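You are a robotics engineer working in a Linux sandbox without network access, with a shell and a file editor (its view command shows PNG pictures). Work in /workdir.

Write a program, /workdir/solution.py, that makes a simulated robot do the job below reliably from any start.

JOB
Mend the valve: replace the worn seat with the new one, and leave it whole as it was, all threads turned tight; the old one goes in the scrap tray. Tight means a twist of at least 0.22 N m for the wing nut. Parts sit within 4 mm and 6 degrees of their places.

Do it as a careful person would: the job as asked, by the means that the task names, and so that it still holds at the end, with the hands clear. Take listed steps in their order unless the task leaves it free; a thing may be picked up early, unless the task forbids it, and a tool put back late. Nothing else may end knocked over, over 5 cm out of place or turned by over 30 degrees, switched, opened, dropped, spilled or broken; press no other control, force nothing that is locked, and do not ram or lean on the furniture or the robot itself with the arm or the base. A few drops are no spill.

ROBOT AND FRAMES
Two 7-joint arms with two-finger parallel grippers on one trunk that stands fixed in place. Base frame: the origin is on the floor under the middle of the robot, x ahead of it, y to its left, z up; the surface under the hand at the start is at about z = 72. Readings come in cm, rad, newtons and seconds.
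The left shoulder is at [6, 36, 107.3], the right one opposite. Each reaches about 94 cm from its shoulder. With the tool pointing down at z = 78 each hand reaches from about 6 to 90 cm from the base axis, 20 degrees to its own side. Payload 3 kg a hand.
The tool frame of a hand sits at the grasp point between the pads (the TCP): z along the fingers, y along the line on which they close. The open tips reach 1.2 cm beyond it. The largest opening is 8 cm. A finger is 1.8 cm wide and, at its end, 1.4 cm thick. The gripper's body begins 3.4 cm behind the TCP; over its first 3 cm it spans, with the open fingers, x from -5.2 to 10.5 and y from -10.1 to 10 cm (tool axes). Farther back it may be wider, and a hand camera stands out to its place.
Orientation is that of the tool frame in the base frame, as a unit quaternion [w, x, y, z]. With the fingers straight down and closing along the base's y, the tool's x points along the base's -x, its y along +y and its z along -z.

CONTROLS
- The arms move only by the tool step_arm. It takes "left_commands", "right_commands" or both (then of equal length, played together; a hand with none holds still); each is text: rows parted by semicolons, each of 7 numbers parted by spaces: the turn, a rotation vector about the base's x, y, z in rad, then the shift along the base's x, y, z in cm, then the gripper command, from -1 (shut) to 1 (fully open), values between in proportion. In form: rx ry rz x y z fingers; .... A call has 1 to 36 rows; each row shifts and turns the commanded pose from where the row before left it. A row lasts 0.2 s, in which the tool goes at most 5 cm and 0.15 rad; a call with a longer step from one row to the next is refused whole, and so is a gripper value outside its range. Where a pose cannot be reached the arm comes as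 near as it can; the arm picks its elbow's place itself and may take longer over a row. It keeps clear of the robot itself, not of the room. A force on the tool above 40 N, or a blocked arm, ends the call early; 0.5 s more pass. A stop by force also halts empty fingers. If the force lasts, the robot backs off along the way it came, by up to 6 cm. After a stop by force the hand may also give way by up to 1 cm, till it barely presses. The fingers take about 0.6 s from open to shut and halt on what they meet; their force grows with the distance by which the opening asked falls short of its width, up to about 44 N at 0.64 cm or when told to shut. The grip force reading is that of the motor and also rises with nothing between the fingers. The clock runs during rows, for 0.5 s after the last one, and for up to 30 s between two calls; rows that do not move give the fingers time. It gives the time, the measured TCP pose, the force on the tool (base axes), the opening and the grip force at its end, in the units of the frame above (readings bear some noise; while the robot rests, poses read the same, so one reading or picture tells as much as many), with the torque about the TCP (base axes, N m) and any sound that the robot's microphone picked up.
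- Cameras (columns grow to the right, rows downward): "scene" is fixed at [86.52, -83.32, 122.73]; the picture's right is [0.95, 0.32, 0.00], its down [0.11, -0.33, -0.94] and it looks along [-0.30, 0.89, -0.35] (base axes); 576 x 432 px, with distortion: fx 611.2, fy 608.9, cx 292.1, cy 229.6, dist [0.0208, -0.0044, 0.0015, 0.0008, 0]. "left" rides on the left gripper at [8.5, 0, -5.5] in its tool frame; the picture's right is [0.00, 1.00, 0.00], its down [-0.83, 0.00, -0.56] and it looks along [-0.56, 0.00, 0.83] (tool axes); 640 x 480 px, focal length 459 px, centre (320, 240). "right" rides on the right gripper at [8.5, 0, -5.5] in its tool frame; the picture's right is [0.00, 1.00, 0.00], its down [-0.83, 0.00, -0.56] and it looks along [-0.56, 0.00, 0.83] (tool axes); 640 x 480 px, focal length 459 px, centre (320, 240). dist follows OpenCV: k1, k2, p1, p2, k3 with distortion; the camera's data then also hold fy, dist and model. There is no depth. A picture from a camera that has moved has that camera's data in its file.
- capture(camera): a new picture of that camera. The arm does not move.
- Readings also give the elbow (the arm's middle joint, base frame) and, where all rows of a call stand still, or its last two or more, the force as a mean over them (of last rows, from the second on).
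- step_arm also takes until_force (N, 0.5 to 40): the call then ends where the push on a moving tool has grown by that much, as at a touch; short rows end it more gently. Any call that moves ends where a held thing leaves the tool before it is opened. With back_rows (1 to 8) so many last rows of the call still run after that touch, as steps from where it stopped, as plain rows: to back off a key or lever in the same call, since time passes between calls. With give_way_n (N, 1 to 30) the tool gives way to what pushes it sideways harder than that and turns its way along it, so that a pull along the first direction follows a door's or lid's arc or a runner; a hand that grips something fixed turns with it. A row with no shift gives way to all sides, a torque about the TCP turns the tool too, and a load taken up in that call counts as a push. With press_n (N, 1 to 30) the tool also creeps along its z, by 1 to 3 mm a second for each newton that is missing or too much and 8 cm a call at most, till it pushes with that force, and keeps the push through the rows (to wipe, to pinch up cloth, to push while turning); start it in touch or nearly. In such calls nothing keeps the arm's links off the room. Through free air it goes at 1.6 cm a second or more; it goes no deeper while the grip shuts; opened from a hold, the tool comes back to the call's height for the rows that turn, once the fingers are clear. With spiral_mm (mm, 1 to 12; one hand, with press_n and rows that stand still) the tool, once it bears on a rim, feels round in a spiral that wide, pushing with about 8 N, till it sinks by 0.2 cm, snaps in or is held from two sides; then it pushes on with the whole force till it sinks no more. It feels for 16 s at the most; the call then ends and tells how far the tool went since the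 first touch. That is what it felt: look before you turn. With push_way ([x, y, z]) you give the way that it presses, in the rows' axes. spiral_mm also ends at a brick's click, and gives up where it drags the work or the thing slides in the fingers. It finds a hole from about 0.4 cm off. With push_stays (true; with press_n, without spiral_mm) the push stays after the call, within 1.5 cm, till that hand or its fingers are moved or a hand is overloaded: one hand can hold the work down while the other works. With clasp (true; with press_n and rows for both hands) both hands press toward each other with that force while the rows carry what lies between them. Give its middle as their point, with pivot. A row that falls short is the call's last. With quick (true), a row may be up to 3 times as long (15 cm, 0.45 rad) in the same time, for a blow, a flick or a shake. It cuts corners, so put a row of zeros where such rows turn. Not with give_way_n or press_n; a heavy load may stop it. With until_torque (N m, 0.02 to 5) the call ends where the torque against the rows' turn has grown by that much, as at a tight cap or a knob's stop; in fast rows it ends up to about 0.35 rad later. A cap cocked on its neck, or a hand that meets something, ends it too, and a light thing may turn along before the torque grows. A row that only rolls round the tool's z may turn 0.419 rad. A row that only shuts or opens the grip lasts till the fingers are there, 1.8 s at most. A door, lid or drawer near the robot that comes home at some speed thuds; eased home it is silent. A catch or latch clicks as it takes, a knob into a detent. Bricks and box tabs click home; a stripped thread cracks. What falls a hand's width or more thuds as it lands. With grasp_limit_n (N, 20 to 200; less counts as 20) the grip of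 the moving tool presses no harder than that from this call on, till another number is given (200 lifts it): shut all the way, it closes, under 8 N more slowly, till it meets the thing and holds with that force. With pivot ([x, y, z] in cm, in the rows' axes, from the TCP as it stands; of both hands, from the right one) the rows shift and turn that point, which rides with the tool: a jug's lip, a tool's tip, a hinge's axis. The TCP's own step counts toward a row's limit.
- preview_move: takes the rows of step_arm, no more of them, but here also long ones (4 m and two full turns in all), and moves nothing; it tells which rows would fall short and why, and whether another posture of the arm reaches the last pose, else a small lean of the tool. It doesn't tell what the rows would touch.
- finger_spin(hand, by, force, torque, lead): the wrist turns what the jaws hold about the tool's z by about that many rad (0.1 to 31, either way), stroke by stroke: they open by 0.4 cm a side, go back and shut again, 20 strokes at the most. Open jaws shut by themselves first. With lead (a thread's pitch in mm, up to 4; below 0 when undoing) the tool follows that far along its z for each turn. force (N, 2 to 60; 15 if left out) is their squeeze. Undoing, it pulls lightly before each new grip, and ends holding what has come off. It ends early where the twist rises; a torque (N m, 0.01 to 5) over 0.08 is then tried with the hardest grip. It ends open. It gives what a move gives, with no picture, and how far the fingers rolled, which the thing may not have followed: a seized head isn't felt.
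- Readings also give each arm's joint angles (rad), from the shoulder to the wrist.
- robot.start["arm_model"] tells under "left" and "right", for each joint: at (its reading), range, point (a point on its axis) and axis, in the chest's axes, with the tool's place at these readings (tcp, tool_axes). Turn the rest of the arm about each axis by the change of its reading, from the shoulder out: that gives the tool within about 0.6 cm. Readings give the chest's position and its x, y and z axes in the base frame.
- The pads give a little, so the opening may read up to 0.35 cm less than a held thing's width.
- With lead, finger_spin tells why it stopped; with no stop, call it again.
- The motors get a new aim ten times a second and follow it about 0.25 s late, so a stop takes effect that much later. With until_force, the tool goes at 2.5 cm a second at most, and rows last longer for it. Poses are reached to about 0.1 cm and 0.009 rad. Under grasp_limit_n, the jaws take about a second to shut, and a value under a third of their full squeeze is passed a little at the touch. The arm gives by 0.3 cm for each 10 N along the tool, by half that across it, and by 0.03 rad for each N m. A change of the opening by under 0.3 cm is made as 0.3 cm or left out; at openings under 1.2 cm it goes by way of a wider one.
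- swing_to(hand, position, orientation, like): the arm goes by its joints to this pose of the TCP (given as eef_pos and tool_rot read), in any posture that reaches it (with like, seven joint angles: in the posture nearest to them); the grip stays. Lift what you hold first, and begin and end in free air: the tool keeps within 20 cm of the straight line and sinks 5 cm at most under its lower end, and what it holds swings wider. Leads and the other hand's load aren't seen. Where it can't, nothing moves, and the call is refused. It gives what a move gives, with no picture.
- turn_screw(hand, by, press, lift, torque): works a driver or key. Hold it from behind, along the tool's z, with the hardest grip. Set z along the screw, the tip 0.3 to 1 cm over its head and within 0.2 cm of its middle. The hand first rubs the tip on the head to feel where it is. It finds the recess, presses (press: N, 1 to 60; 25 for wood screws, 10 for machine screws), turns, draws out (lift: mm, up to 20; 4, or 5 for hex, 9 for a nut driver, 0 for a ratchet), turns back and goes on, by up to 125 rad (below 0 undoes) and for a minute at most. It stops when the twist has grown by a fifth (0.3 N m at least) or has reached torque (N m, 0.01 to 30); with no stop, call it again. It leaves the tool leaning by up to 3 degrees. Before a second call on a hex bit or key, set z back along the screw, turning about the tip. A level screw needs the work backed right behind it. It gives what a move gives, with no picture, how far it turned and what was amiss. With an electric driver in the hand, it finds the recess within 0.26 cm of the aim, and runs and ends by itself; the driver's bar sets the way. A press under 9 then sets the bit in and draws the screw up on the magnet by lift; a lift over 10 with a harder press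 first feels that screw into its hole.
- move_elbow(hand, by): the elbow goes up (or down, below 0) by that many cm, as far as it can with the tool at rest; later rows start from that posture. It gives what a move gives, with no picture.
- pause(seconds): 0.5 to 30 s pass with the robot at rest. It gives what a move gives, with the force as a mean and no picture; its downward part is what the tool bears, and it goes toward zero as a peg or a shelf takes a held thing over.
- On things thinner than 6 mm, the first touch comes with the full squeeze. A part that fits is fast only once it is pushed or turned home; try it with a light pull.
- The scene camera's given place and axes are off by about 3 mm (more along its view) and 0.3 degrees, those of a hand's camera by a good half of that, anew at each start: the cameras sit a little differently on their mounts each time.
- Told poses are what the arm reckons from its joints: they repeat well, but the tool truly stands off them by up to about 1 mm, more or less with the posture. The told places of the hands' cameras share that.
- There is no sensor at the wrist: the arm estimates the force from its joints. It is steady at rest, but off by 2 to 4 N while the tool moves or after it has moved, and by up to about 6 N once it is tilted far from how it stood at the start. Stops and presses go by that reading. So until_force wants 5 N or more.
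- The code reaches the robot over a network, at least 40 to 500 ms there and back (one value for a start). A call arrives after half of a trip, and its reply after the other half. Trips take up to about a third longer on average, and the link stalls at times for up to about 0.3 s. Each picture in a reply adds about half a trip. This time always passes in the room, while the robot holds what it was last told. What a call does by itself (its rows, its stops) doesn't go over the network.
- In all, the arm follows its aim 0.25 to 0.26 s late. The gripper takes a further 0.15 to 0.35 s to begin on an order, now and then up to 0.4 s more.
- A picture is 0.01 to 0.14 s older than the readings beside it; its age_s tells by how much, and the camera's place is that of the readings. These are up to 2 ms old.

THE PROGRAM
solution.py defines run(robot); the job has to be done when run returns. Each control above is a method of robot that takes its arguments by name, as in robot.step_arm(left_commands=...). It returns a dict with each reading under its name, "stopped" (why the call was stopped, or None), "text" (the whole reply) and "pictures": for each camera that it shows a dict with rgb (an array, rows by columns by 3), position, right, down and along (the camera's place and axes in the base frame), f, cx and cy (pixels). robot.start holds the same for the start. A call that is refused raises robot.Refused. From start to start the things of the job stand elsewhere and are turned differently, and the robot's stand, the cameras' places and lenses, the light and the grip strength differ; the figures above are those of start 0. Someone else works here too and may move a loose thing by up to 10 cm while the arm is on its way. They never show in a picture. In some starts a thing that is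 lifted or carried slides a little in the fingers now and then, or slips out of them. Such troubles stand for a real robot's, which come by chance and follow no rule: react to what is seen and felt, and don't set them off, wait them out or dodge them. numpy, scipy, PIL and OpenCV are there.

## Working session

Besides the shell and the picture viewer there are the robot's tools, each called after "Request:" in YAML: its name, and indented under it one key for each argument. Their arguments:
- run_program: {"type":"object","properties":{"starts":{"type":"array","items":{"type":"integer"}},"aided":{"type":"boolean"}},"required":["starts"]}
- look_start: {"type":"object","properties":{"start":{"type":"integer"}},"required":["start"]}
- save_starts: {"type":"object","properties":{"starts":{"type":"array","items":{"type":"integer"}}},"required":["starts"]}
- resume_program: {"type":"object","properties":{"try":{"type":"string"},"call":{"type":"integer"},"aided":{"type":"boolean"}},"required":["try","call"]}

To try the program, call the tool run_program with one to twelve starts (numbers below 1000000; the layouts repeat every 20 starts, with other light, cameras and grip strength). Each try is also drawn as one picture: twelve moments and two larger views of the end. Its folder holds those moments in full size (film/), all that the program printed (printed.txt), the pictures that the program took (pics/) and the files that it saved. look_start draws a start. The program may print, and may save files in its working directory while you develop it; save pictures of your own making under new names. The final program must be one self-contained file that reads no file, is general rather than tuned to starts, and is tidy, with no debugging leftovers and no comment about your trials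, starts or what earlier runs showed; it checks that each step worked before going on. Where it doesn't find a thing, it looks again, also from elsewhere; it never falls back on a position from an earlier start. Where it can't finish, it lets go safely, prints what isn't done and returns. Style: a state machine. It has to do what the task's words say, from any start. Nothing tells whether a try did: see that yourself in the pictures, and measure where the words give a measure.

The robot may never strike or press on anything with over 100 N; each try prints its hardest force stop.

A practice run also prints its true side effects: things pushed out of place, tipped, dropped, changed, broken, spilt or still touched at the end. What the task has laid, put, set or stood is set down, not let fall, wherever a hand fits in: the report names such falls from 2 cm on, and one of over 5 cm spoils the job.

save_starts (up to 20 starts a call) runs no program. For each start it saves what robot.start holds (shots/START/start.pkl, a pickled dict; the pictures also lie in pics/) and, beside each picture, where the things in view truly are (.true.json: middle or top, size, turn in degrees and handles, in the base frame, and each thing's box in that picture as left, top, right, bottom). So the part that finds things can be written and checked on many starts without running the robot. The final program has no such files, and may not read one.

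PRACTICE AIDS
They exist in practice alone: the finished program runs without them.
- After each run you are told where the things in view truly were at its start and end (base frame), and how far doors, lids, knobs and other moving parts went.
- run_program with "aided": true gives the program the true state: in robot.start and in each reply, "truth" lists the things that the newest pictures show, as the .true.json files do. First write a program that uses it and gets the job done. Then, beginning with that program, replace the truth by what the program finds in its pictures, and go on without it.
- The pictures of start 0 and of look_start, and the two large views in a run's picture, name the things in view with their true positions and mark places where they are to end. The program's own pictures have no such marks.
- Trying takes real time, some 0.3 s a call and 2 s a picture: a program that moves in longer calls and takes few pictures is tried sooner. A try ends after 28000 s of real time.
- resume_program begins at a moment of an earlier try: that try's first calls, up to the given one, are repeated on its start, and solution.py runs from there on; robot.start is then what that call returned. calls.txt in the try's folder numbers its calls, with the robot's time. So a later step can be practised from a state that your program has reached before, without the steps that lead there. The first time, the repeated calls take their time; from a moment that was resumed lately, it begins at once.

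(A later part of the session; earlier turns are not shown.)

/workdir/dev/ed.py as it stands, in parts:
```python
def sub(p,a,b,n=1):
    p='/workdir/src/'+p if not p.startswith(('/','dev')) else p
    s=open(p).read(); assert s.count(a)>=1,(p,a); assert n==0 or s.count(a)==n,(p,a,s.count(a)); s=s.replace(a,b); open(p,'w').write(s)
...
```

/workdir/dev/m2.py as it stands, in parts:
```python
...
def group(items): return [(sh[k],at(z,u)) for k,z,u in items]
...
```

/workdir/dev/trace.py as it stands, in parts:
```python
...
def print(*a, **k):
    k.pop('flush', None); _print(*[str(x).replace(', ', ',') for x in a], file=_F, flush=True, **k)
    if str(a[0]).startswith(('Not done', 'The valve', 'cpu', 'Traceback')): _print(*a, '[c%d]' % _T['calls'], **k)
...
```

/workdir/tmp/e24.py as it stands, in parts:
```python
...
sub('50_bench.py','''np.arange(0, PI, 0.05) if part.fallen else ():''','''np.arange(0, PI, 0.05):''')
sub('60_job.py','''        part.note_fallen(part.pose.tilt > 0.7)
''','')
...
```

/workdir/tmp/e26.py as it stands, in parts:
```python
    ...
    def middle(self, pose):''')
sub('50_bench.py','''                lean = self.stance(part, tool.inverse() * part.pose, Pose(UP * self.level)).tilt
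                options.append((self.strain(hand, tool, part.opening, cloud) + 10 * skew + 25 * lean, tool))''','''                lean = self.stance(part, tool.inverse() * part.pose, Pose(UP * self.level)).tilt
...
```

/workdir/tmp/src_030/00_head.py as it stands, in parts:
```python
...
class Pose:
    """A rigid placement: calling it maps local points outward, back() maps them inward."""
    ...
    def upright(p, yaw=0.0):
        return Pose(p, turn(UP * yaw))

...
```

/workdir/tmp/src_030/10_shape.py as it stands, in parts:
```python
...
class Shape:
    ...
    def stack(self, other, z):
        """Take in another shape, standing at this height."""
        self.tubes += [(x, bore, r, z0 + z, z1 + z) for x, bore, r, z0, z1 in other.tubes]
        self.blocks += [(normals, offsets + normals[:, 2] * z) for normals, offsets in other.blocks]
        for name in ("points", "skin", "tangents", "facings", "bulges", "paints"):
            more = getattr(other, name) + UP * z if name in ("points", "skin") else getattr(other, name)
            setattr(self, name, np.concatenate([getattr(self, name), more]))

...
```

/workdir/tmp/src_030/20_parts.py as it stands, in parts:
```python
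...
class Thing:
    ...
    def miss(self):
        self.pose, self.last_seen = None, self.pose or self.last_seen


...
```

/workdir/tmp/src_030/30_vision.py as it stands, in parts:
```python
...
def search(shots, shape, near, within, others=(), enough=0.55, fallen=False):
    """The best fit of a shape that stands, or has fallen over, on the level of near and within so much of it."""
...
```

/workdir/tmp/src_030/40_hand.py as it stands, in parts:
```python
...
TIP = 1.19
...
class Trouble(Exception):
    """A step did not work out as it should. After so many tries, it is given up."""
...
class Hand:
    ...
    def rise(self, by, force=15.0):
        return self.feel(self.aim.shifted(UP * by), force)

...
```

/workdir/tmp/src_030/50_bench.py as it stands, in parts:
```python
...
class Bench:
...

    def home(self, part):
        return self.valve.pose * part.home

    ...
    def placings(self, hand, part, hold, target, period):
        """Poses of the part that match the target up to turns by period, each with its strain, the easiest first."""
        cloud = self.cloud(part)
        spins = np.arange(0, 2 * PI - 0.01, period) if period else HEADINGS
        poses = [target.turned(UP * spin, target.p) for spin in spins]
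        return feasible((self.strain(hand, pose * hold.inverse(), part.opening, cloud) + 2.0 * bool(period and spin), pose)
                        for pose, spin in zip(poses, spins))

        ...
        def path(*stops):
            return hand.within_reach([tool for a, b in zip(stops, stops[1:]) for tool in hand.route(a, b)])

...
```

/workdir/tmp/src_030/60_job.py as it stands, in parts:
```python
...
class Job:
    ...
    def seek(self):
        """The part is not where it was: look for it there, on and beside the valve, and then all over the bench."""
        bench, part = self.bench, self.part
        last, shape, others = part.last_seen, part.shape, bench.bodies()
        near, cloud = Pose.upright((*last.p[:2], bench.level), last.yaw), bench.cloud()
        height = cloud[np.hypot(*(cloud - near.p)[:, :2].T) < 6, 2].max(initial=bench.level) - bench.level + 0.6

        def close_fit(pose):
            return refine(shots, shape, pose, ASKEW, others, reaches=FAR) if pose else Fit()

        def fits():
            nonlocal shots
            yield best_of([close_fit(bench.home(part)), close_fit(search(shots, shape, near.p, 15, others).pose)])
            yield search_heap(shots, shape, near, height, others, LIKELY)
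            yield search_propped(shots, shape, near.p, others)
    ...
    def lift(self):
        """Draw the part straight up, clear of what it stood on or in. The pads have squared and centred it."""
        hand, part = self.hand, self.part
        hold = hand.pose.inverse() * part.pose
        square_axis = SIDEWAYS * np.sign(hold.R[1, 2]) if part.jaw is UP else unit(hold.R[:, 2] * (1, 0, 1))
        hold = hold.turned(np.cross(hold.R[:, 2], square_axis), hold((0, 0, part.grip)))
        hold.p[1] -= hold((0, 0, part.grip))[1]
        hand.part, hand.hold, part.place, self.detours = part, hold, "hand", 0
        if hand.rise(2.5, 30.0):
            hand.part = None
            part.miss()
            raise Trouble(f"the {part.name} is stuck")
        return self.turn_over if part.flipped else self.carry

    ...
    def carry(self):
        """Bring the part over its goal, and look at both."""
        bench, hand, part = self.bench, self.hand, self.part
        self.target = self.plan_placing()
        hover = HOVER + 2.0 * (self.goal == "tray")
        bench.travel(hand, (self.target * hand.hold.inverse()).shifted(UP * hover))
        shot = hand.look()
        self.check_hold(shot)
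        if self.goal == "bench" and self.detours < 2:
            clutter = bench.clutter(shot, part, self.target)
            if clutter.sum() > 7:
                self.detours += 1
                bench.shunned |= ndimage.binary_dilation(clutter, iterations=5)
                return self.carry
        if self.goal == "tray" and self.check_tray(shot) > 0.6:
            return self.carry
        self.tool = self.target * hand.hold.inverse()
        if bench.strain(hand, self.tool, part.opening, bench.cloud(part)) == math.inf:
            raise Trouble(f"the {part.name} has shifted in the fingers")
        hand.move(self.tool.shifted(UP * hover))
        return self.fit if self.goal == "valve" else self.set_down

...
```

Request:
run_program:
  starts: [20,21,22,23,24,25,26,27,28,29,30,31]

```text
start 20: the program ran to its end; ended at 832 s after 375 calls; force stops 0; side effects: none; picture: runs/030_start20/film.png
truly, at the start (base frame, cm): new seat middle [56.4, -5.6, 72.8], turned -79.0 degrees; valve barrel middle [67.1, -14.8, 79.0], turned -45.0 degrees; stem guide middle [67.1, -14.8, 82.0], turned -45.0 degrees; outlet cover middle [67.1, -14.8, 84.9], turned -45.0 degrees; wing nut middle [62.4, -10.1, 84.3], turned -45.0 degrees; wing nut middle [71.8, -19.4, 84.3], turned -45.0 degrees; scrap top [51.5, 7.0, 72.4], turned -64.0 degrees; leaflet middle [86.6, 2.4, 85.3], turned -47.0 degrees
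truly, at the end (base frame, cm): valve barrel middle [67.2, -14.8, 79.0], turned -45.0 degrees; stem guide middle [67.2, -14.8, 82.0], turned -47.0 degrees; outlet cover middle [67.3, -14.8, 84.9], turned -45.0 degrees; wing nut middle [62.4, -10.1, 84.3], turned 145.0 degrees; wing nut middle [71.8, -19.4, 84.3], turned 126.0 degrees; worn seat middle [51.4, 7.3, 73.2], turned -53.0 degrees; scrap top [51.5, 7.0, 72.4], turned -64.0 degrees
The valve has its new seat, both nuts are tight, and the worn seat is in the scrap tray. [c374]
cpu 16 s, clock 832, calls 375, troubles 1 [c375]

start 21: the program ran to its end; ended at 819 s after 369 calls; force stops 0; side effects: none; picture: runs/030_start21/film.png
truly, at the start (base frame, cm): new seat middle [60.9, 3.9, 72.8], turned -5.0 degrees; valve barrel middle [70.6, -4.2, 79.0], turned -45.0 degrees; stem guide middle [70.6, -4.2, 82.0], turned -45.0 degrees; outlet cover middle [70.6, -4.2, 84.9], turned -45.0 degrees; wing nut middle [66.0, 0.5, 84.3], turned -45.0 degrees; wing nut middle [75.3, -8.8, 84.3], turned -45.0 degrees; scrap top [46.2, 8.4, 72.4], turned -63.0 degrees; scrap tray middle [46.2, 8.4, 73.2], turned -63.0 degrees
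truly, at the end (base frame, cm): new seat middle [70.6, -4.1, 77.3], turned -30.0 degrees; valve barrel middle [70.7, -4.1, 79.0], turned -115.0 degrees; stem guide middle [70.7, -4.1, 82.0], turned -46.0 degrees; outlet cover middle [70.6, -4.2, 84.9], turned -45.0 degrees; wing nut middle [66.0, 0.5, 84.3], turned 158.0 degrees; wing nut middle [75.3, -8.8, 84.3], turned -43.0 degrees; worn seat middle [46.1, 8.4, 73.2], turned 7.0 degrees; scrap top [46.2, 8.4, 72.4], turned -63.0 degrees
The valve has its new seat, both nuts are tight, and the worn seat is in the scrap tray. [c368]
cpu 17 s, clock 819, calls 369, troubles 1 [c369]

start 22: the program ran to its end; ended at 827 s after 370 calls; force stops 0; side effects: none; picture: runs/030_start22/film.png
truly, at the start (base frame, cm): new seat middle [55.7, -16.2, 72.8], turned -113.0 degrees; valve barrel middle [70.6, -11.2, 79.0], turned -45.0 degrees; stem guide middle [70.6, -11.2, 82.0], turned -45.0 degrees; outlet cover middle [70.6, -11.2, 84.9], turned -45.0 degrees; wing nut middle [66.0, -6.6, 84.3], turned -45.0 degrees; wing nut middle [75.3, -15.9, 84.3], turned -45.0 degrees; scrap top [49.8, 4.0, 72.4], turned -56.0 degrees; scrap tray middle [49.8, 4.0, 73.2], turned -56.0 degrees
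truly, at the end (base frame, cm): valve barrel middle [70.7, -11.2, 79.0], turned -56.0 degrees; stem guide middle [70.6, -11.2, 82.0], turned -45.0 degrees; outlet cover middle [70.6, -11.3, 84.9], turned -45.0 degrees; wing nut middle [66.0, -6.6, 84.3], turned 141.0 degrees; wing nut middle [75.3, -15.9, 84.3], turned -54.0 degrees; worn seat middle [49.9, 4.1, 73.2], turned -58.0 degrees; scrap top [49.8, 4.0, 72.4], turned -56.0 degrees
The valve has its new seat, both nuts are tight, and the worn seat is in the scrap tray. [c369]
cpu 16 s, clock 827, calls 370, troubles 0 [c370]

start 23: the program ran to its end; ended at 785 s after 372 calls; force stops 0; side effects: none; picture: runs/030_start23/film.png
truly, at the start (base frame, cm): new seat middle [61.5, 6.1, 72.8], turned 32.0 degrees; valve barrel middle [70.6, -4.2, 79.0], turned -45.0 degrees; stem guide middle [70.6, -4.2, 82.0], turned -45.0 degrees; outlet cover middle [70.6, -4.2, 84.9], turned -45.0 degrees; wing nut middle [66.0, 0.5, 84.3], turned -45.0 degrees; wing nut middle [75.3, -8.8, 84.3], turned -45.0 degrees; scrap top [52.7, 14.4, 72.4], turned -25.0 degrees; leaflet middle [80.1, 17.9, 85.3], turned -50.0 degrees; scrap tray middle [52.7, 14.4, 73.2], turned -25.0 degrees
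truly, at the end (base frame, cm): new seat middle [70.7, -4.2, 77.3], turned 17.0 degrees; valve barrel middle [70.6, -4.2, 79.0], turned -35.0 degrees; stem guide middle [70.7, -4.2, 82.0], turned -44.0 degrees; outlet cover middle [70.7, -4.2, 84.9], turned -45.0 degrees; wing nut middle [66.0, 0.5, 84.3], turned -19.0 degrees; wing nut middle [75.3, -8.8, 84.3], turned -44.0 degrees; worn seat middle [52.6, 14.6, 73.2], turned -35.0 degrees; scrap top [52.7, 14.4, 72.4], turned -25.0 degrees; scrap tray middle [52.7, 14.4, 73.2], turned -25.0 degrees
The valve has its new seat, both nuts are tight, and the worn seat is in the scrap tray. [c371]
cpu 14 s, clock 785, calls 372, troubles 0 [c372]

start 24: the program ran to its end; ended at 810 s after 390 calls; force stops 0; side effects: none; picture: runs/030_start24/film.png
truly, at the start (base frame, cm): new seat middle [64.1, -26.7, 72.8], turned 23.0 degrees; valve barrel middle [70.6, -18.3, 79.0], turned -45.0 degrees; stem guide middle [70.6, -18.3, 82.0], turned -45.0 degrees; outlet cover middle [70.6, -18.3, 84.9], turned -45.0 degrees; wing nut middle [66.0, -13.6, 84.3], turned -45.0 degrees; wing nut middle [75.3, -23.0, 84.3], turned -45.0 degrees; scrap top [55.5, -5.6, 72.4], turned -31.0 degrees; scrap tray middle [55.5, -5.6, 73.2], turned -31.0 degrees
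truly, at the end (base frame, cm): new seat middle [70.7, -18.3, 77.3], turned 59.0 degrees; valve barrel middle [70.6, -18.3, 79.0], turned -46.0 degrees; stem guide middle [70.7, -18.3, 82.0], turned -47.0 degrees; outlet cover middle [70.8, -18.3, 84.9], turned -45.0 degrees; wing nut middle [66.0, -13.6, 84.3], turned 165.0 degrees; wing nut middle [75.3, -23.0, 84.3], turned 124.0 degrees; worn seat middle [55.3, -5.6, 73.2], turned -28.0 degrees; scrap top [55.5, -5.6, 72.4], turned -31.0 degrees
The valve has its new seat, both nuts are tight, and the worn seat is in the scrap tray. [c389]
cpu 18 s, clock 810, calls 390, troubles 1 [c390]

start 25: the program ran to its end; ended at 891 s after 372 calls; force stops 0; side effects: none; picture: runs/030_start25/film.png
truly, at the start (base frame, cm): new seat middle [78.3, -13.6, 72.8], turned -173.0 degrees; valve barrel middle [67.1, -7.7, 79.0], turned -45.0 degrees; stem guide middle [67.1, -7.7, 82.0], turned -45.0 degrees; outlet cover middle [67.1, -7.7, 84.9], turned -45.0 degrees; wing nut middle [62.4, -3.0, 84.3], turned -45.0 degrees; wing nut middle [71.8, -12.4, 84.3], turned -45.0 degrees; scrap top [52.8, 4.6, 72.4], turned 102.0 degrees; leaflet middle [82.0, 12.2, 85.3], turned -49.0 degrees; scrap tray middle [52.8, 4.6, 73.2], turned 102.0 degrees
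truly, at the end (base frame, cm): new seat middle [67.1, -7.7, 77.3], turned -148.0 degrees; valve barrel middle [67.1, -7.7, 79.0], turned -43.0 degrees; stem guide middle [67.1, -7.7, 82.0], turned -47.0 degrees; outlet cover middle [67.1, -7.8, 84.9], turned -45.0 degrees; wing nut middle [62.4, -3.0, 84.3], turned 152.0 degrees; wing nut middle [71.8, -12.4, 84.3], turned 126.0 degrees; worn seat middle [52.9, 4.4, 73.2], turned 31.0 degrees; scrap top [52.8, 4.6, 72.4], turned 102.0 degrees
The valve has its new seat, both nuts are tight, and the worn seat is in the scrap tray. [c371]
cpu 17 s, clock 891, calls 372, troubles 1 [c372]

start 26: the program ran to its end; ended at 795 s after 373 calls; force stops 0; side effects: none; picture: runs/030_start26/film.png
truly, at the start (base frame, cm): new seat middle [72.3, 6.4, 72.8], turned -169.0 degrees; valve barrel middle [70.6, -4.2, 79.0], turned -45.0 degrees; stem guide middle [70.6, -4.2, 82.0], turned -45.0 degrees; outlet cover middle [70.6, -4.2, 84.9], turned -45.0 degrees; wing nut middle [66.0, 0.5, 84.3], turned -45.0 degrees; wing nut middle [75.3, -8.8, 84.3], turned -45.0 degrees; scrap top [53.9, 0.3, 72.4], turned -83.0 degrees; leaflet middle [84.2, 23.1, 85.3], turned -51.0 degrees; test cube middle [84.4, -46.2, 74.5], turned -48.0 degrees
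truly, at the end (base frame, cm): new seat middle [70.7, -4.2, 77.3], turned -164.0 degrees; valve barrel middle [70.6, -4.2, 79.0], turned -45.0 degrees; stem guide middle [70.6, -4.2, 82.0], turned -45.0 degrees; outlet cover middle [70.6, -4.3, 84.9], turned -45.0 degrees; wing nut middle [66.0, 0.5, 84.3], turned -15.0 degrees; wing nut middle [75.3, -8.8, 84.3], turned -50.0 degrees; worn seat middle [54.3, 0.0, 73.2], turned -2.0 degrees; scrap top [53.9, 0.3, 72.4], turned -83.0 degrees
The valve has its new seat, both nuts are tight, and the worn seat is in the scrap tray. [c372]
cpu 20 s, clock 795, calls 373, troubles 0 [c373]

start 27: the program ran to its end; ended at 909 s after 387 calls; force stops 0; side effects: none; picture: runs/030_start27/film.png
truly, at the start (base frame, cm): new seat middle [84.9, -1.7, 72.8], turned -144.0 degrees; valve barrel middle [74.2, -7.7, 79.0], turned -45.0 degrees; stem guide middle [74.2, -7.7, 82.0], turned -45.0 degrees; outlet cover middle [74.2, -7.7, 84.9], turned -45.0 degrees; wing nut middle [69.5, -3.0, 84.3], turned -45.0 degrees; wing nut middle [78.8, -12.4, 84.3], turned -45.0 degrees; scrap top [59.0, 11.8, 72.4], turned -57.0 degrees; scrap tray middle [59.0, 11.8, 73.2], turned -57.0 degrees; leaflet middle [91.7, 15.2, 85.3], turned -45.0 degrees
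truly, at the end (base frame, cm): new seat middle [74.2, -7.7, 77.3], turned -150.0 degrees; valve barrel middle [74.1, -7.7, 79.0], turned -45.0 degrees; stem guide middle [74.1, -7.6, 82.0], turned -46.0 degrees; outlet cover middle [74.2, -7.7, 84.9], turned -45.0 degrees; wing nut middle [69.5, -3.0, 84.3], turned 173.0 degrees; wing nut middle [78.8, -12.4, 84.3], turned 118.0 degrees; worn seat middle [59.0, 11.8, 73.2], turned -67.0 degrees
The valve has its new seat, both nuts are tight, and the worn seat is in the scrap tray. [c386]
cpu 16 s, clock 909, calls 387, troubles 0 [c387]

start 28: the program ran to its end; ended at 878 s after 390 calls; force stops 0; side effects: none; picture: runs/030_start28/film.png
truly, at the start (base frame, cm): new seat middle [70.6, -21.2, 72.8], turned -151.0 degrees; valve barrel middle [63.6, -11.2, 79.0], turned -45.0 degrees; stem guide middle [63.6, -11.2, 82.0], turned -45.0 degrees; outlet cover middle [63.6, -11.2, 84.9], turned -45.0 degrees; wing nut middle [58.9, -6.6, 84.3], turned -45.0 degrees; wing nut middle [68.2, -15.9, 84.3], turned -45.0 degrees; scrap top [48.7, -2.5, 72.4], turned -46.0 degrees; leaflet middle [82.0, 8.5, 85.3], turned -40.0 degrees; scrap tray middle [48.7, -2.5, 73.2], turned -46.0 degrees
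truly, at the end (base frame, cm): valve barrel middle [63.5, -11.3, 79.0], turned -46.0 degrees; stem guide middle [63.5, -11.2, 82.0], turned -43.0 degrees; outlet cover middle [63.6, -11.3, 84.9], turned -45.0 degrees; wing nut middle [58.9, -6.6, 84.3], turned 141.0 degrees; wing nut middle [68.2, -15.9, 84.3], turned 129.0 degrees; worn seat middle [48.8, -2.6, 73.2], turned -56.0 degrees; scrap top [48.7, -2.5, 72.4], turned -46.0 degrees
The valve has its new seat, both nuts are tight, and the worn seat is in the scrap tray. [c389]
cpu 24 s, clock 878, calls 390, troubles 1 [c390]

start 29: the program ran to its end; ended at 802 s after 373 calls; force stops 0; side effects: none; picture: runs/030_start29/film.png
truly, at the start (base frame, cm): new seat middle [53.3, 49.3, 72.8], turned 66.0 degrees; valve barrel middle [62.9, 42.0, 79.0], turned 0.0 degrees; stem guide middle [62.9, 42.0, 82.0], turned 0.0 degrees; outlet cover middle [62.9, 42.0, 84.9], turned 0.0 degrees; wing nut middle [56.3, 42.0, 84.3], turned 0.0 degrees; wing nut middle [69.5, 42.0, 84.3], turned 0.0 degrees; scrap top [45.6, 29.6, 72.4], turned -34.0 degrees; scrap tray middle [45.6, 29.6, 73.2], turned -34.0 degrees
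truly, at the end (base frame, cm): valve barrel middle [62.8, 42.0, 79.0], turned 0.0 degrees; stem guide middle [62.8, 42.0, 82.0], turned 3.0 degrees; outlet cover middle [63.0, 41.9, 84.9], turned 0.0 degrees; wing nut middle [56.3, 42.0, 84.3], turned 59.0 degrees; wing nut middle [69.5, 42.0, 84.3], turned 28.0 degrees; worn seat middle [45.8, 29.6, 73.2], turned -34.0 degrees; scrap top [45.6, 29.6, 72.4], turned -34.0 degrees; scrap tray middle [45.6, 29.6, 73.2], turned -34.0 degrees
The valve has its new seat, both nuts are tight, and the worn seat is in the scrap tray. [c372]
cpu 15 s, clock 802, calls 373, troubles 0 [c373]

start 30: the program ran to its end; ended at 845 s after 398 calls; force stops 0; side effects: none; picture: runs/030_start30/film.png
truly, at the start (base frame, cm): new seat middle [70.3, -23.0, 72.8], turned 147.0 degrees; valve barrel middle [70.6, -4.2, 79.0], turned -45.0 degrees; stem guide middle [70.6, -4.2, 82.0], turned -45.0 degrees; outlet cover middle [70.6, -4.2, 84.9], turned -45.0 degrees; wing nut middle [66.0, 0.5, 84.3], turned -45.0 degrees; wing nut middle [75.3, -8.8, 84.3], turned -45.0 degrees; scrap top [56.6, 4.9, 72.4], turned -175.0 degrees; leaflet middle [84.7, 15.2, 85.3], turned -45.0 degrees; scrap tray middle [56.6, 4.9, 73.2], turned -175.0 degrees
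truly, at the end (base frame, cm): valve barrel middle [70.7, -4.2, 79.0], turned -23.0 degrees; stem guide middle [70.8, -4.2, 82.0], turned -43.0 degrees; outlet cover middle [70.7, -4.3, 84.9], turned -45.0 degrees; wing nut middle [66.0, 0.5, 84.3], turned -20.0 degrees; wing nut middle [75.3, -8.8, 84.3], turned 132.0 degrees; worn seat middle [56.8, 4.9, 73.2], turned -105.0 degrees; scrap top [56.6, 4.9, 72.4], turned -175.0 degrees
The valve has its new seat, both nuts are tight, and the worn seat is in the scrap tray. [c397]
cpu 19 s, clock 845, calls 398, troubles 2 [c398]

start 31: the program ran to its end; ended at 823 s after 392 calls; force stops 0; side effects: none; picture: runs/030_start31/film.png
truly, at the start (base frame, cm): new seat middle [65.3, -26.3, 72.8], turned -110.0 degrees; valve barrel middle [70.6, -11.2, 79.0], turned -45.0 degrees; stem guide middle [70.6, -11.2, 82.0], turned -45.0 degrees; outlet cover middle [70.6, -11.2, 84.9], turned -45.0 degrees; wing nut middle [66.0, -6.6, 84.3], turned -45.0 degrees; wing nut middle [75.3, -15.9, 84.3], turned -45.0 degrees; scrap top [63.2, 16.8, 72.4], turned -46.0 degrees
truly, at the end (base frame, cm): new seat middle [70.7, -11.3, 77.3], turned -135.0 degrees; valve barrel middle [70.7, -11.2, 79.0], turned -48.0 degrees; stem guide middle [70.6, -11.3, 82.0], turned -46.0 degrees; outlet cover middle [70.7, -11.3, 84.9], turned -45.0 degrees; wing nut middle [66.0, -6.6, 84.3], turned 155.0 degrees; wing nut middle [75.3, -15.9, 84.3], turned 121.0 degrees; worn seat middle [62.9, 16.8, 73.2], turned -58.0 degrees; scrap top [63.2, 16.8, 72.4], turned -46.0 degrees
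The valve has its new seat, both nuts are tight, and the worn seat is in the scrap tray. [c391]
cpu 18 s, clock 823, calls 392, troubles 1 [c392]
```

```bash
cd /workdir; for d in runs/030_start*; do echo "$d: $(grep -h 'Trouble\|Found' $d/trace.txt | cut -c1-110 | tr '\n' '|') twist $(grep -B3 '^== .* choose .*nut \(valve\|tight\)' $d/trace.txt | grep -o 'w1\.[0-9]* .*M[-0-9.]*' | grep -o 'M.*' | tr '\n' ' ')"; done; python3 - <<'E'
import pickle,glob
for d in sorted(glob.glob('runs/030_start*')):
    S=pickle.load(open(d+'/log.pkl','rb'))['states']; s=S[max(S)]['things']
    print(d[-2:],[round(float(s[n]['twist']),2) for n in ('first wing nut','second wing nut')],end='; ')
E
```

```text
runs/030_start20: Trouble: the worn seat has shifted in the fingers.| twist 
runs/030_start21: Trouble: the second wing nut slipped out of the fingers.|Found: second wing nut bench [63.59,-17.9,72.06] yaw-87 tilt0.0 uvz[4.7,-14.8,-0.0] cpu1 [63.6,-17.9,73.3] | twist 
runs/030_start22:  twist 
runs/030_start23:  twist 
runs/030_start24: Trouble: the stem guide slipped out of the fingers.|Found: stem guide bench [81.79,-29.38,72.03] yaw-32 tilt0.0 uvz[15.7,0.1,-0.0] cpu3 [81.8,-29.4,73.1] | twist 
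runs/030_start25: Trouble: the first wing nut has shifted in the fingers.| twist 
runs/030_start26:  twist 
runs/030_start27:  twist 
runs/030_start28: Trouble: the second wing nut slipped out of the fingers.|Found: second wing nut askew [68.2,-15.91,83.82] yaw-7 tilt0.0 uvz[6.6,-0.0,11.8] cpu9 [68.2,-15.9,85.1] | twist 
runs/030_start29:  twist 
runs/030_start30: Trouble: the new seat does not go home.|Trouble: the stem guide slipped out of the fingers.|Found: stem guide bench [81.0,-17.09,72.04] yaw-83 tilt0.0 uvz[16.4,-1.9,-0.0] cpu3 [81.0,-17.1,73.1] | twist 
runs/030_start31: Trouble: the barrel is stuck.|Found: barrel valve [70.75,-11.05,76.51] yaw-45 tilt0.1 uvz[-0.1,0.2,4.5] cpu1 [70.7,-11.0,79.0] | twist 
20 [0.67, 0.76]; 21 [0.69, 0.7]; 22 [0.68, 0.67]; 23 [0.69, 0.72]; 24 [0.73, 0.87]; 25 [0.78, 0.89]; 26 [0.74, 0.94]; 27 [0.66, 0.81]; 28 [0.72, 0.68]; 29 [0.67, 0.89]; 30 [0.79, 0.66]; 31 [0.66, 0.67]; 
```

View /workdir/runs/030_start21/film.png

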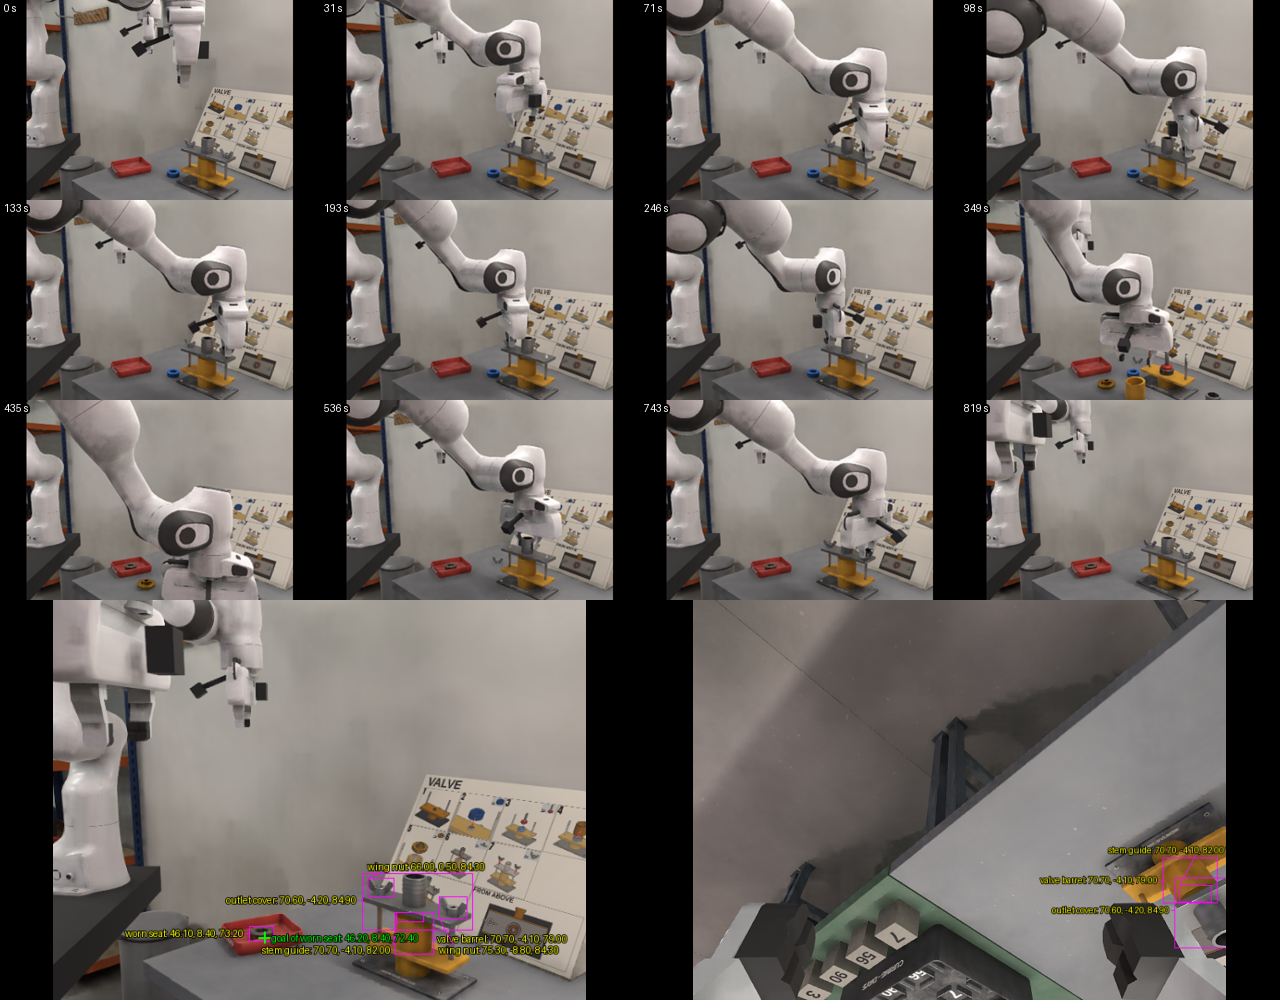

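```bash
cd /workdir && for s in 20 25; do grep -B7 -A9 "Trouble" runs/030_start$s/trace.txt | cut -c1-150; echo; done; grep -B14 -A18 -m1 "Trouble" runs/030_start30/trace.txt | cut -c1-150; echo; grep -B12 -A22 -m1 "Trouble" runs/030_start31/trace.txt | cut -c1-150
```

```text
      c169 t385 r n2  p[66.98,-14.71,77.96] err[-0.05,0.08,-0.02] roll0.42 w4.00 F[0,-1,0] M0.19
== c169 t385 lift worn seat tray
      c170 t387 r n6 f30 p[67.02,-14.76,80.41] err[-0.01,0.03,-0.07] roll0.42 w4.00 F[2,0,-1] M-0.16
== c170 t387 carry worn seat tray
      c171 t390 r n13  p[51.41,7.33,82.75] err[-0.03,0.03,-0.09] roll-0.18 w3.98 F[2,1,-2] M0.17
    hold c172 worn seat 0.77 [0.04,0.11,1.79] d[-0.04,0.11,0.38] rot[-0.1,0.2,-6.7] 
    sight c172 scrap tray 0.78 [51.31,7.22,72.05] yaw116 tilt0.0 d[-0.11,0.0,0.01] 
Trouble: the worn seat has shifted in the fingers.
== c172 t390 back_off worn seat tray
      c173 t393 r n7 f20 p[51.38,7.37,85.85] err[-0.04,0.06,0.05] roll-0.18 w3.98 F[2,0,0] M0.10
== c173 t393 carry worn seat tray
      c174 t394 r n1  p[51.37,7.27,83.32] err[-0.06,0.03,0.08] roll-0.12 w3.98 F[2,1,-2] M-0.01
    hold c175 worn seat 0.77 [0.06,0.07,1.78] d[0.02,-0.04,-0.01] rot[0.0,0.2,-0.4] 
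    sight c175 scrap tray 0.77 [51.38,7.16,72.06] yaw116 tilt0.0 d[0.07,-0.06,0.01] 
      c176 t395 r n1  p[51.37,7.28,83.19] err[-0.02,0.02,-0.04] roll-0.12 w3.98 F[2,0,-2] M0.06
== c176 t395 set_down worn seat tray
      c177 t402 r n34 f6 p[51.41,7.3,74.31] err[0.02,0.04,-0.0] roll-0.13 w3.98 F[2,0,0] M0.04 STOP

      c267 t594 r n15 f8 p[55.24,-20.36,73.46] err[0.02,0.03,-0.01] roll-1.45 w3.08 F[-1,0,0] M0.32
      c268 t596 r n2  p[55.24,-20.36,73.47] err[0.02,0.03,-0.0] roll-1.45 w1.70 F[-1,0,1] M0.33
== c268 t596 lift first wing nut valve
      c269 t598 r n6 f30 p[55.16,-20.38,75.95] err[-0.06,0.01,-0.02] roll-1.45 w1.70 F[0,1,-2] M0.10
== c269 t598 carry first wing nut valve
      c270 t606 r n35  p[62.43,-3.05,92.33] err[0.03,-0.05,-0.05] roll2.26 w1.70 F[-1,-1,0] M0.17
    hold c271 first wing nut 0.61 [0.0,-0.16,1.45] d[-0.0,-0.16,-0.0] rot[0.6,-1.2,0.8] 
Trouble: the first wing nut has shifted in the fingers.
== c271 t606 back_off first wing nut valve
      c272 t610 r n7 f20 p[62.43,-2.96,95.32] err[0.02,0.06,-0.03] roll2.26 w1.70 F[0,-1,-1] M0.10
== c272 t610 carry first wing nut valve
      c273 t611 r n2  p[62.42,-3.09,92.42] err[0.01,0.05,0.04] roll2.10 w1.70 F[0,1,1] M0.25
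    hold c274 first wing nut 0.63 [-0.01,-0.07,1.47] d[-0.01,0.08,0.02] rot[-0.5,0.6,-0.8] 
      c275 t613 r n1  p[62.48,-3.01,92.38] err[0.07,0.05,-0.02] roll2.09 w1.70 F[1,0,1] M0.38
== c275 t613 fit first wing nut valve
      c276 t615 r n8 f8 p[62.43,-3.02,88.59] err[0.02,0.04,-0.01] roll2.09 w1.70 F[0,1,0] M0.19
      c277 t619 r n17 f6 p[62.43,-3.01,85.35] err[0.02,0.05,-0.0] roll2.09 w1.70 F[1,0,0] M0.32 STOP

      c183 t398 r n2  p[70.31,-23.01,73.42] err[0.0,-0.04,-0.08] roll-0.81 w4.00 F[-3,0,1] M0.10
== c183 t398 lift new seat valve
      c184 t400 r n6 f30 p[70.32,-22.91,75.96] err[0.01,0.06,-0.04] roll-0.81 w4.00 F[-2,0,0] M-0.10
== c184 t400 carry new seat valve
      c185 t404 r n10  p[70.73,-4.25,84.85] err[0.03,-0.09,-0.03] roll-1.32 w4.00 F[-3,0,0] M0.02
    hold c186 new seat 0.77 [0.05,0.08,1.26] d[0.06,0.08,-0.08] rot[0.1,-0.1,-0.1] 
      c187 t406 r n1  p[70.79,-4.22,84.73] err[0.04,0.03,-0.07] roll-1.33 w4.00 F[-2,0,1] M0.03
== c187 t406 fit new seat valve
      c188 t408 r n8 f8 p[70.72,-4.16,81.0] err[-0.03,0.09,0.0] roll-1.33 w3.99 F[-2,0,0] M0.07
      c189 t411 r n18 f6 p[70.78,-4.21,78.25] err[0.03,0.03,-0.0] roll-1.32 w3.99 F[-2,0,2] M0.16 STOP
      c190 t413 r n5  p[70.78,-4.2,78.24] err[0.03,0.04,0.35] roll-1.32 w3.99 F[-6,-1,9] M0.15
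      c191 t414 r n1  p[70.78,-4.21,78.25] err[0.03,0.03,0.01] roll-1.32 w3.99 F[-3,1,2] M0.14
      c192 t415 r n5  p[70.79,-4.2,78.24] err[0.04,0.04,0.84] roll-1.32 w3.99 F[-10,-2,16] M0.10
      c193 t416 r n1  p[70.78,-4.2,78.25] err[0.03,0.04,0.01] roll-1.32 w3.99 F[-2,0,2] M0.16
Trouble: the new seat does not go home.
== c193 t416 back_off new seat valve
      c194 t418 r n7 f20 p[70.76,-4.18,81.22] err[0.01,0.06,-0.02] roll-1.32 w3.99 F[-1,2,1] M-0.04
== c194 t418 carry new seat valve
      c195 t419 r n2  p[70.78,-4.25,84.77] err[0.03,0.0,-0.03] roll-1.32 w3.99 F[-2,-1,1] M0.05
    hold c196 new seat 0.84 [0.06,0.08,1.6] d[0.01,-0.0,0.34] rot[-0.1,-0.1,-0.2] 
      c197 t420 r n1  p[70.77,-4.23,85.16] err[-0.0,0.02,0.02] roll-1.33 w3.99 F[-2,1,0] M-0.03
== c197 t420 fit new seat valve
      c198 t423 r n8 f8 p[70.77,-4.21,81.34] err[-0.0,0.04,0.0] roll-1.33 w3.99 F[-1,1,0] M0.21
      c199 t426 r n18 f6 p[70.77,-4.18,78.25] err[-0.0,0.07,-0.0] roll-1.33 w3.99 F[-3,-2,1] M0.13 STOP
      c200 t428 r n5  p[70.77,-4.17,78.25] err[-0.0,0.08,0.36] roll-1.33 w3.99 F[-6,-3,6] M0.10
      c201 t428 r n1  p[70.77,-4.17,78.25] err[-0.0,0.08,0.0] roll-1.33 w3.99 F[-3,-2,1] M0.12
== c201 t428 release new seat valve
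      c202 t430 r n2  p[70.77,-4.17,78.25] err[-0.0,0.08,0.0] roll-1.33 w5.49 F[-3,-2,1] M0.13
      c203 t431 r n5 f15 p[70.81,-4.24,80.26] err[0.04,0.01,0.01] roll-1.33 w5.49 F[-2,1,1] M-0.05
      c204 t432 r n2  p[70.76,-4.23,85.22] err[-0.01,0.02,-0.03] roll-1.33 w5.49 F[-3,1,1] M0.01
    sight c205 new seat 0.92 [70.83,-4.11,76.58] yaw-15 tilt0.7 d[0.13,-0.02,0.04] 
== c205 t432 choose new seat valve
== c205 t432 locate poppet valve

    sight c136 stem guide 0.84 [55.49,4.67,72.01] yaw-14 tilt0.0 d[0.06,0.01,-0.01] 
== c136 t307 choose stem guide bench
== c136 t307 locate barrel bench
      c137 t310 r n8  p[70.68,-11.26,88.11] err[0.02,-0.01,-0.01] roll1.70 w6.93 F[-2,2,-2] M-0.15
    sight c138 barrel 0.85 [70.67,-11.28,76.52] yaw-45 tilt0.1 d[0.02,-0.03,0.0] 
      c139 t311 r n1  p[70.67,-11.25,88.09] err[-0.0,0.03,-0.03] roll1.70 w6.93 F[-1,2,-1] M-0.19
== c139 t311 grasp barrel bench
      c140 t315 r n15 f8 p[70.69,-11.28,81.02] err[0.02,-0.0,-0.1] roll1.70 w6.93 F[0,2,0] M-0.17
      c141 t317 r n2  p[70.65,-11.26,81.03] err[-0.02,0.02,-0.09] roll1.70 w5.54 F[1,2,0] M-0.03
== c141 t317 lift barrel bench
      ! 142 ['stopped in row 6 (right hand): the held thing left the tool; the commanded pose is now the measured one']
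      c143 t320 r n6 f30 p[70.67,-11.28,83.34] err[-0.0,-0.0,-0.03] roll1.70 w1.16 F[0,0,-2] M-0.21
Trouble: the barrel is stuck.
== c143 t320 back_off barrel bench
      c144 t322 r n2  p[70.67,-11.29,83.34] err[-0.0,-0.01,-0.03] roll1.70 w6.93 F[1,0,-2] M-0.22
      c145 t323 r n5 f15 p[70.7,-11.26,85.39] err[0.03,0.02,0.02] roll1.70 w6.93 F[1,0,-2] M-0.20
      c146 t324 r n2  p[70.66,-11.34,90.35] err[-0.01,-0.06,-0.02] roll1.70 w6.93 F[0,1,-2] M-0.09
== c146 t324 choose barrel bench
== c146 t324 seek barrel bench
      c147 t326 r n2  p[73.06,-12.36,94.88] err[-0.02,0.09,-0.02] roll1.55 w7.99 F[0,1,-1] M-0.17
      c149 t329 r n15  p[68.48,-12.76,94.87] err[-0.0,-0.04,-0.03] roll-0.56 w7.99 F[0,1,-1] M-0.19
    search c150 2 shots 0.38 [73.13,-9.42,72.02] yaw-0 tilt0.0
    seek score 0.73
== c150 t329 size_up barrel bench
Found: barrel valve [70.75,-11.05,76.51] yaw-45 tilt0.1 uvz[-0.1,0.2,4.5] cpu1 [70.7,-11.0,79.0] 
== c150 t329 choose barrel bench
== c150 t329 locate barrel bench
      c151 t332 r n4  p[70.7,-10.96,88.17] err[-0.05,0.08,0.06] roll-1.08 w6.90 F[0,0,0] M-0.15
    sight c152 barrel 0.85 [70.76,-11.04,76.52] yaw-45 tilt0.3 d[0.01,0.01,0.01] 
      c153 t333 r n1  p[70.71,-10.95,88.16] err[-0.05,0.08,0.04] roll-1.07 w6.90 F[0,0,0] M0.01
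== c153 t333 grasp barrel bench
      c154 t336 r n15 f8 p[70.76,-10.95,81.15] err[-0.0,0.08,0.03] roll-1.07 w6.90 F[0,1,0] M-0.07
      c155 t338 r n2  p[70.76,-11.0,81.04] err[-0.0,0.03,-0.08] roll-1.07 w5.54 F[0,2,0] M0.02
== c155 t338 lift barrel bench
      c156 t340 r n6 f30 p[70.77,-11.06,83.58] err[0.01,-0.03,-0.04] roll-1.07 w5.54 F[0,0,-4] M-0.10
```

```bash
cd /workdir && python3 - <<'E'
import pickle,glob,json,numpy as np,re
for d in sorted(glob.glob('runs/030_start*')):
    s=int(d.split('start')[1])%20
    T=json.load(open(f'shots/{s}/pics/000_scene.true.json'))['things']; t=[x for x in T if x['name']=='new seat'][0]['centre']
    S=pickle.load(open(d+'/log.pkl','rb'))['states']; p=S[min(S)]['things']['new seat']['pose'][0]
    txt=open(d+'/trace.txt').read()
    big=[m[:70] for m in re.findall(r'sight c\d+ .*',txt) if max(abs(float(x)) for x in re.search(r' d\[(.*?)\]',m).group(1).split(','))>0.6]
    low=sorted((float(re.search(r' (\d\.\d\d) ',m).group(1)),re.sub(r' \d\.\d\d.*','',m)) for m in re.findall(r'(?:sight|hold) c\d+ .*',txt))[:2]
    print(d[-2:],np.round(np.array(p)[:2]-t[:2],1),big,low, re.findall(r'calibrate (\S+)',txt), re.findall(r'search c\d+ \d+ shots (\S+)',txt)[:4])
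E
```

```text
20 [-0.1  0.2] [] [(0.66, 'hold c102 first wing nut'), (0.67, 'hold c315 second wing nut')] ['0.84', '0.83'] ['0.68', '0.71', '0.01', '0.00']
21 [-0.1 -0. ] [] [(0.59, 'sight c66 first wing nut'), (0.6, 'sight c231 barrel')] ['0.77', '0.77'] ['0.66', '0.63', '0.00', '0.00']
22 [0.2 0.1] [] [(0.62, 'sight c308 second wing nut'), (0.66, 'sight c62 second wing nut')] ['0.72', '0.71'] ['0.67', '0.70', '0.01', '0.04']
23 [ 0.2 -0.1] [] [(0.66, 'hold c102 first wing nut'), (0.67, 'hold c312 second wing nut')] ['0.84', '0.84'] ['0.62', '0.69', '0.05', '0.08']
24 [ 0.1 -0.1] [] [(0.65, 'hold c330 second wing nut'), (0.67, 'sight c371 first wing nut')] ['0.81', '0.80'] ['0.63', '0.63', '0.33', '0.04']
25 [ 0.1 -0.1] [] [(0.61, 'hold c271 first wing nut'), (0.61, 'hold c315 second wing nut')] ['0.78', '0.78'] ['0.67', '0.59', '0.26', '0.01']
26 [0.  0.3] [] [(0.62, 'hold c104 first wing nut'), (0.63, 'sight c267 first wing nut')] ['0.83', '0.82'] ['0.55', '0.63', '0.71', '0.00']
27 [-0.1 -0. ] [] [(0.49, 'sight c248 stem guide'), (0.66, 'hold c329 second wing nut')] ['0.83', '0.82'] ['0.66', '0.65', '0.01', '0.51']
28 [-0.1 -0.1] [] [(0.67, 'hold c70 second wing nut'), (0.69, 'hold c116 first wing nut')] ['0.83', '0.83'] ['0.68', '0.66', '0.50', '0.18']
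29 [ 0.2 -0.3] [] [(0.64, 'hold c314 second wing nut'), (0.65, 'hold c273 first wing nut')] ['0.87', '0.86'] ['0.68', '0.69', '0.59', '0.04']
30 [ 0.1 -0. ] [] [(0.63, 'sight c293 first wing nut'), (0.64, 'hold c102 first wing nut')] ['0.82', '0.81'] ['0.65', '0.73', '0.54', '0.34']
31 [-0.1 -0. ] [] [(0.67, 'hold c56 second wing nut'), (0.69, 'hold c102 first wing nut')] ['0.84', '0.84'] ['0.64', '0.68', '0.00', '0.06']
```

```bash
cd /workdir && grep -c "" /dev/null; grep -H "is not where it was" runs/*/trace.txt | cut -c1-110 | sort | uniq -c | head -20; python3 - <<'E'
import glob,re
for f in sorted(glob.glob('runs/*/trace.txt')):
    txt=open(f).read()
    big=[m[:90] for m in re.findall(r'sight c\d+ .*',txt) if re.search(r' d\[(.*?)\]',m) and max(abs(float(x)) for x in re.search(r' d\[(.*?)\]',m).group(1).split(','))>1.0 and ('tray' in m or 'new seat' in m)]
    if big: print(f[5:16],big[:2])
E
```

```text
0
      1 runs/021_start12/trace.txt:Trouble: the barrel is not where it was.
      1 runs/021_start2/trace.txt:Trouble: the stem guide is not where it was.
015_start5/ ['sight c190 new seat 0.01 [76.68,-14.99,71.72] yaw0 tilt0.0 d[-1.62,-1.4,-0.0] [([74.2,-19.']
019_start3/ ['sight c268 scrap tray 0.22 [51.15,13.65,72.04] yaw-115 tilt0.0 d[-1.44,-0.76,-0.01] [([52.']
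```

```bash
cd /workdir && grep -B3 -A12 "sight c190 new seat 0.01" runs/015_start5/trace.txt | cut -c1-200; grep -n "new seat" runs/015_start5/trace.txt | head -5 | cut -c1-200; python3 - <<'E'
import pickle,glob,numpy as np
# when did loose things move in aided runs without the hand near
for d in sorted(glob.glob('runs/01[5-9]_*')+glob.glob('runs/021_*')):
    try: L=pickle.load(open(d+'/log.pkl','rb'))['log']
    except Exception: continue
    last={}
    for i,(n,k,r) in enumerate(L[:185]):
        for t in r.get('truth') or []:
            if t['name'] in('new seat','scrap tray','leaflet'):
                c=np.array(t['centre'])
                if t['name'] in last and np.linalg.norm(c-last[t['name']][1])>1 and c[2]<(74 if t['name']!='leaflet' else 99) and last[t['name']][1][2]<(74 if t['name']!='leaflet' else 99): print(d[5:],t['name'],'calls',last[t['name']][0],i,last[t['name']][1],c)
                last[t['name']]=(i,c)
E
```

```text
== c188 t399 choose new seat valve
== c188 t399 locate new seat valve
      c189 t400 r n1  p[78.34,-13.57,80.25] err[0.03,0.02,0.11] roll-1.79 w5.47 F[1,0,0] M0.25
    sight c190 new seat 0.01 [76.68,-14.99,71.72] yaw0 tilt0.0 d[-1.62,-1.4,-0.0] [([74.2,-19.7,72.8],-171.0,0)]
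== c190 t400 seek new seat valve
      c191 t401 r n4  p[77.42,-12.83,90.89] err[-0.07,0.08,0.01] roll-1.76 w7.96 F[-1,1,-1] M0.04
    search c192 1 shots 0.89 [74.01,-19.64,71.96] yaw-0 tilt0.0
== c192 t401 choose new seat valve
== c192 t401 locate new seat valve
      c193 t403 r n5  p[74.02,-19.71,80.37] err[0.01,-0.07,-0.01] roll-1.72 w5.47 F[1,0,1] M0.13
    sight c194 new seat 0.91 [74.07,-19.57,71.97] yaw-0 tilt0.0 d[0.06,0.07,0.0] [([74.2,-19.7,72.8],-171.0,0)]
== c194 t403 grasp new seat valve
      c195 t404 r n1  p[74.09,-19.56,80.41] err[0.02,0.01,0.02] roll-1.72 w5.47 F[1,-1,1] M0.12
      c196 t408 r n15 f8 p[74.06,-19.55,73.38] err[-0.01,0.02,-0.01] roll-1.72 w5.47 F[-1,1,-1] M0.05
      c197 t410 r n2  p[74.06,-19.56,73.38] err[-0.01,0.01,-0.01] roll-1.72 w4.05 F[0,0,-1] M0.03
== c197 t410 lift new seat valve
242:== c180 t383 locate new seat valve
244:    sight c182 new seat 0.87 [78.31,-13.59,71.72] yaw0 tilt0.0 d[0.11,-0.0,0.05] [([78.3,-13.6,72.8],-173.0,0)]
245:== c182 t388 grasp new seat valve
249:Trouble: the fingers did not get the new seat.
250:== c185 t394 back_off new seat valve
015_start5 new seat calls 182 183 [ 78.3 -13.6  72.8] [ 74.2 -19.7  72.8]
016_start7 new seat calls 182 183 [84.9 -1.7 72.8] [79.5  3.4 72.8]
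```

```bash
cd /workdir && python3 - <<'E'
import sys; sys.path.insert(0,'dev')
from ed import *
sub('50_bench.py','''        """Poses of the part that match the target up to turns by period, each with its strain, the easiest first."""
        cloud = self.cloud(part)
''','''        """Poses of the part that match the target up to turns by period, each with its strain, the easiest first.

        The valve's own parts rather stay turned as they were.
        """
        cloud, own = self.cloud(part), part in self.stack[:4]
''')
sub('50_bench.py','2.0 * bool(period and spin)','2.0 * bool(own and spin)')
sub('60_job.py','''        hand.part, hand.hold, part.place, self.detours = part, hold, "hand", 0
        if hand.rise(2.5, 30.0):
            hand.part = None
            part.miss()
            raise Trouble(f"the {part.name} is stuck")
''','''        hand.part, hand.hold, part.place, self.detours = part, hold, "hand", 0
        if hand.rise(max(2.5, self.bench.top(hand.pose.p, 1.5, part) + TIP + 0.6 - hand.pose.p[2]), 30.0):
            hand.part, part.dropped = None, True
            part.miss()
            raise Trouble(f"the {part.name} did not come up with the hand")
''')
sub('50_bench.py','''    def home(self, part):''','''    def top(self, point, within, *but):
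        """The highest level that anything reaches within so much of the point."""
        cloud = self.cloud(*but)
        return cloud[np.hypot(*(cloud - point)[:, :2].T) < within, 2].max(initial=self.level)

    def home(self, part):''')
sub('60_job.py','''        near, cloud = Pose.upright((*last.p[:2], bench.level), last.yaw), bench.cloud()
        height = cloud[np.hypot(*(cloud - near.p)[:, :2].T) < 6, 2].max(initial=bench.level) - bench.level + 0.6
''','''        near = Pose.upright((*last.p[:2], bench.level), last.yaw)
        height = bench.top(near.p, 6) - bench.level + 0.6
''')
sub('60_job.py','''raise Trouble(f"the {part.name} has shifted in the fingers")''','''raise Trouble(f"the {part.name} sits so in the fingers that the hand lacks room there")''')
E
export OMP_NUM_THREADS=1 OPENBLAS_NUM_THREADS=1; python3 dev/plan.py 1 2>&1 | cut -c1-200; ./build.sh "DROPS=dict(p=0.3, seed=3, rows=(0,6))"
```

```text
0 3s 
1 2s 
2 2s 
3 2s 
4 3s 
5 2s 
6 2s 
7 3s new seat>bench[l p-0.60 c0.3 uv[-24, -17]]
8 2s new seat>valve[r p-0.00 c0.5 uv[0, 0]]
9 3s 
10 3s 
11 3s 
12 2s 
13 2s 
14 2s 
15 3s new seat>bench[r p-0.20 c0.6 uv[25, -19]]
16 3s 
17 3s 
18 2s 
19 3s 
2236 solution.py
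```

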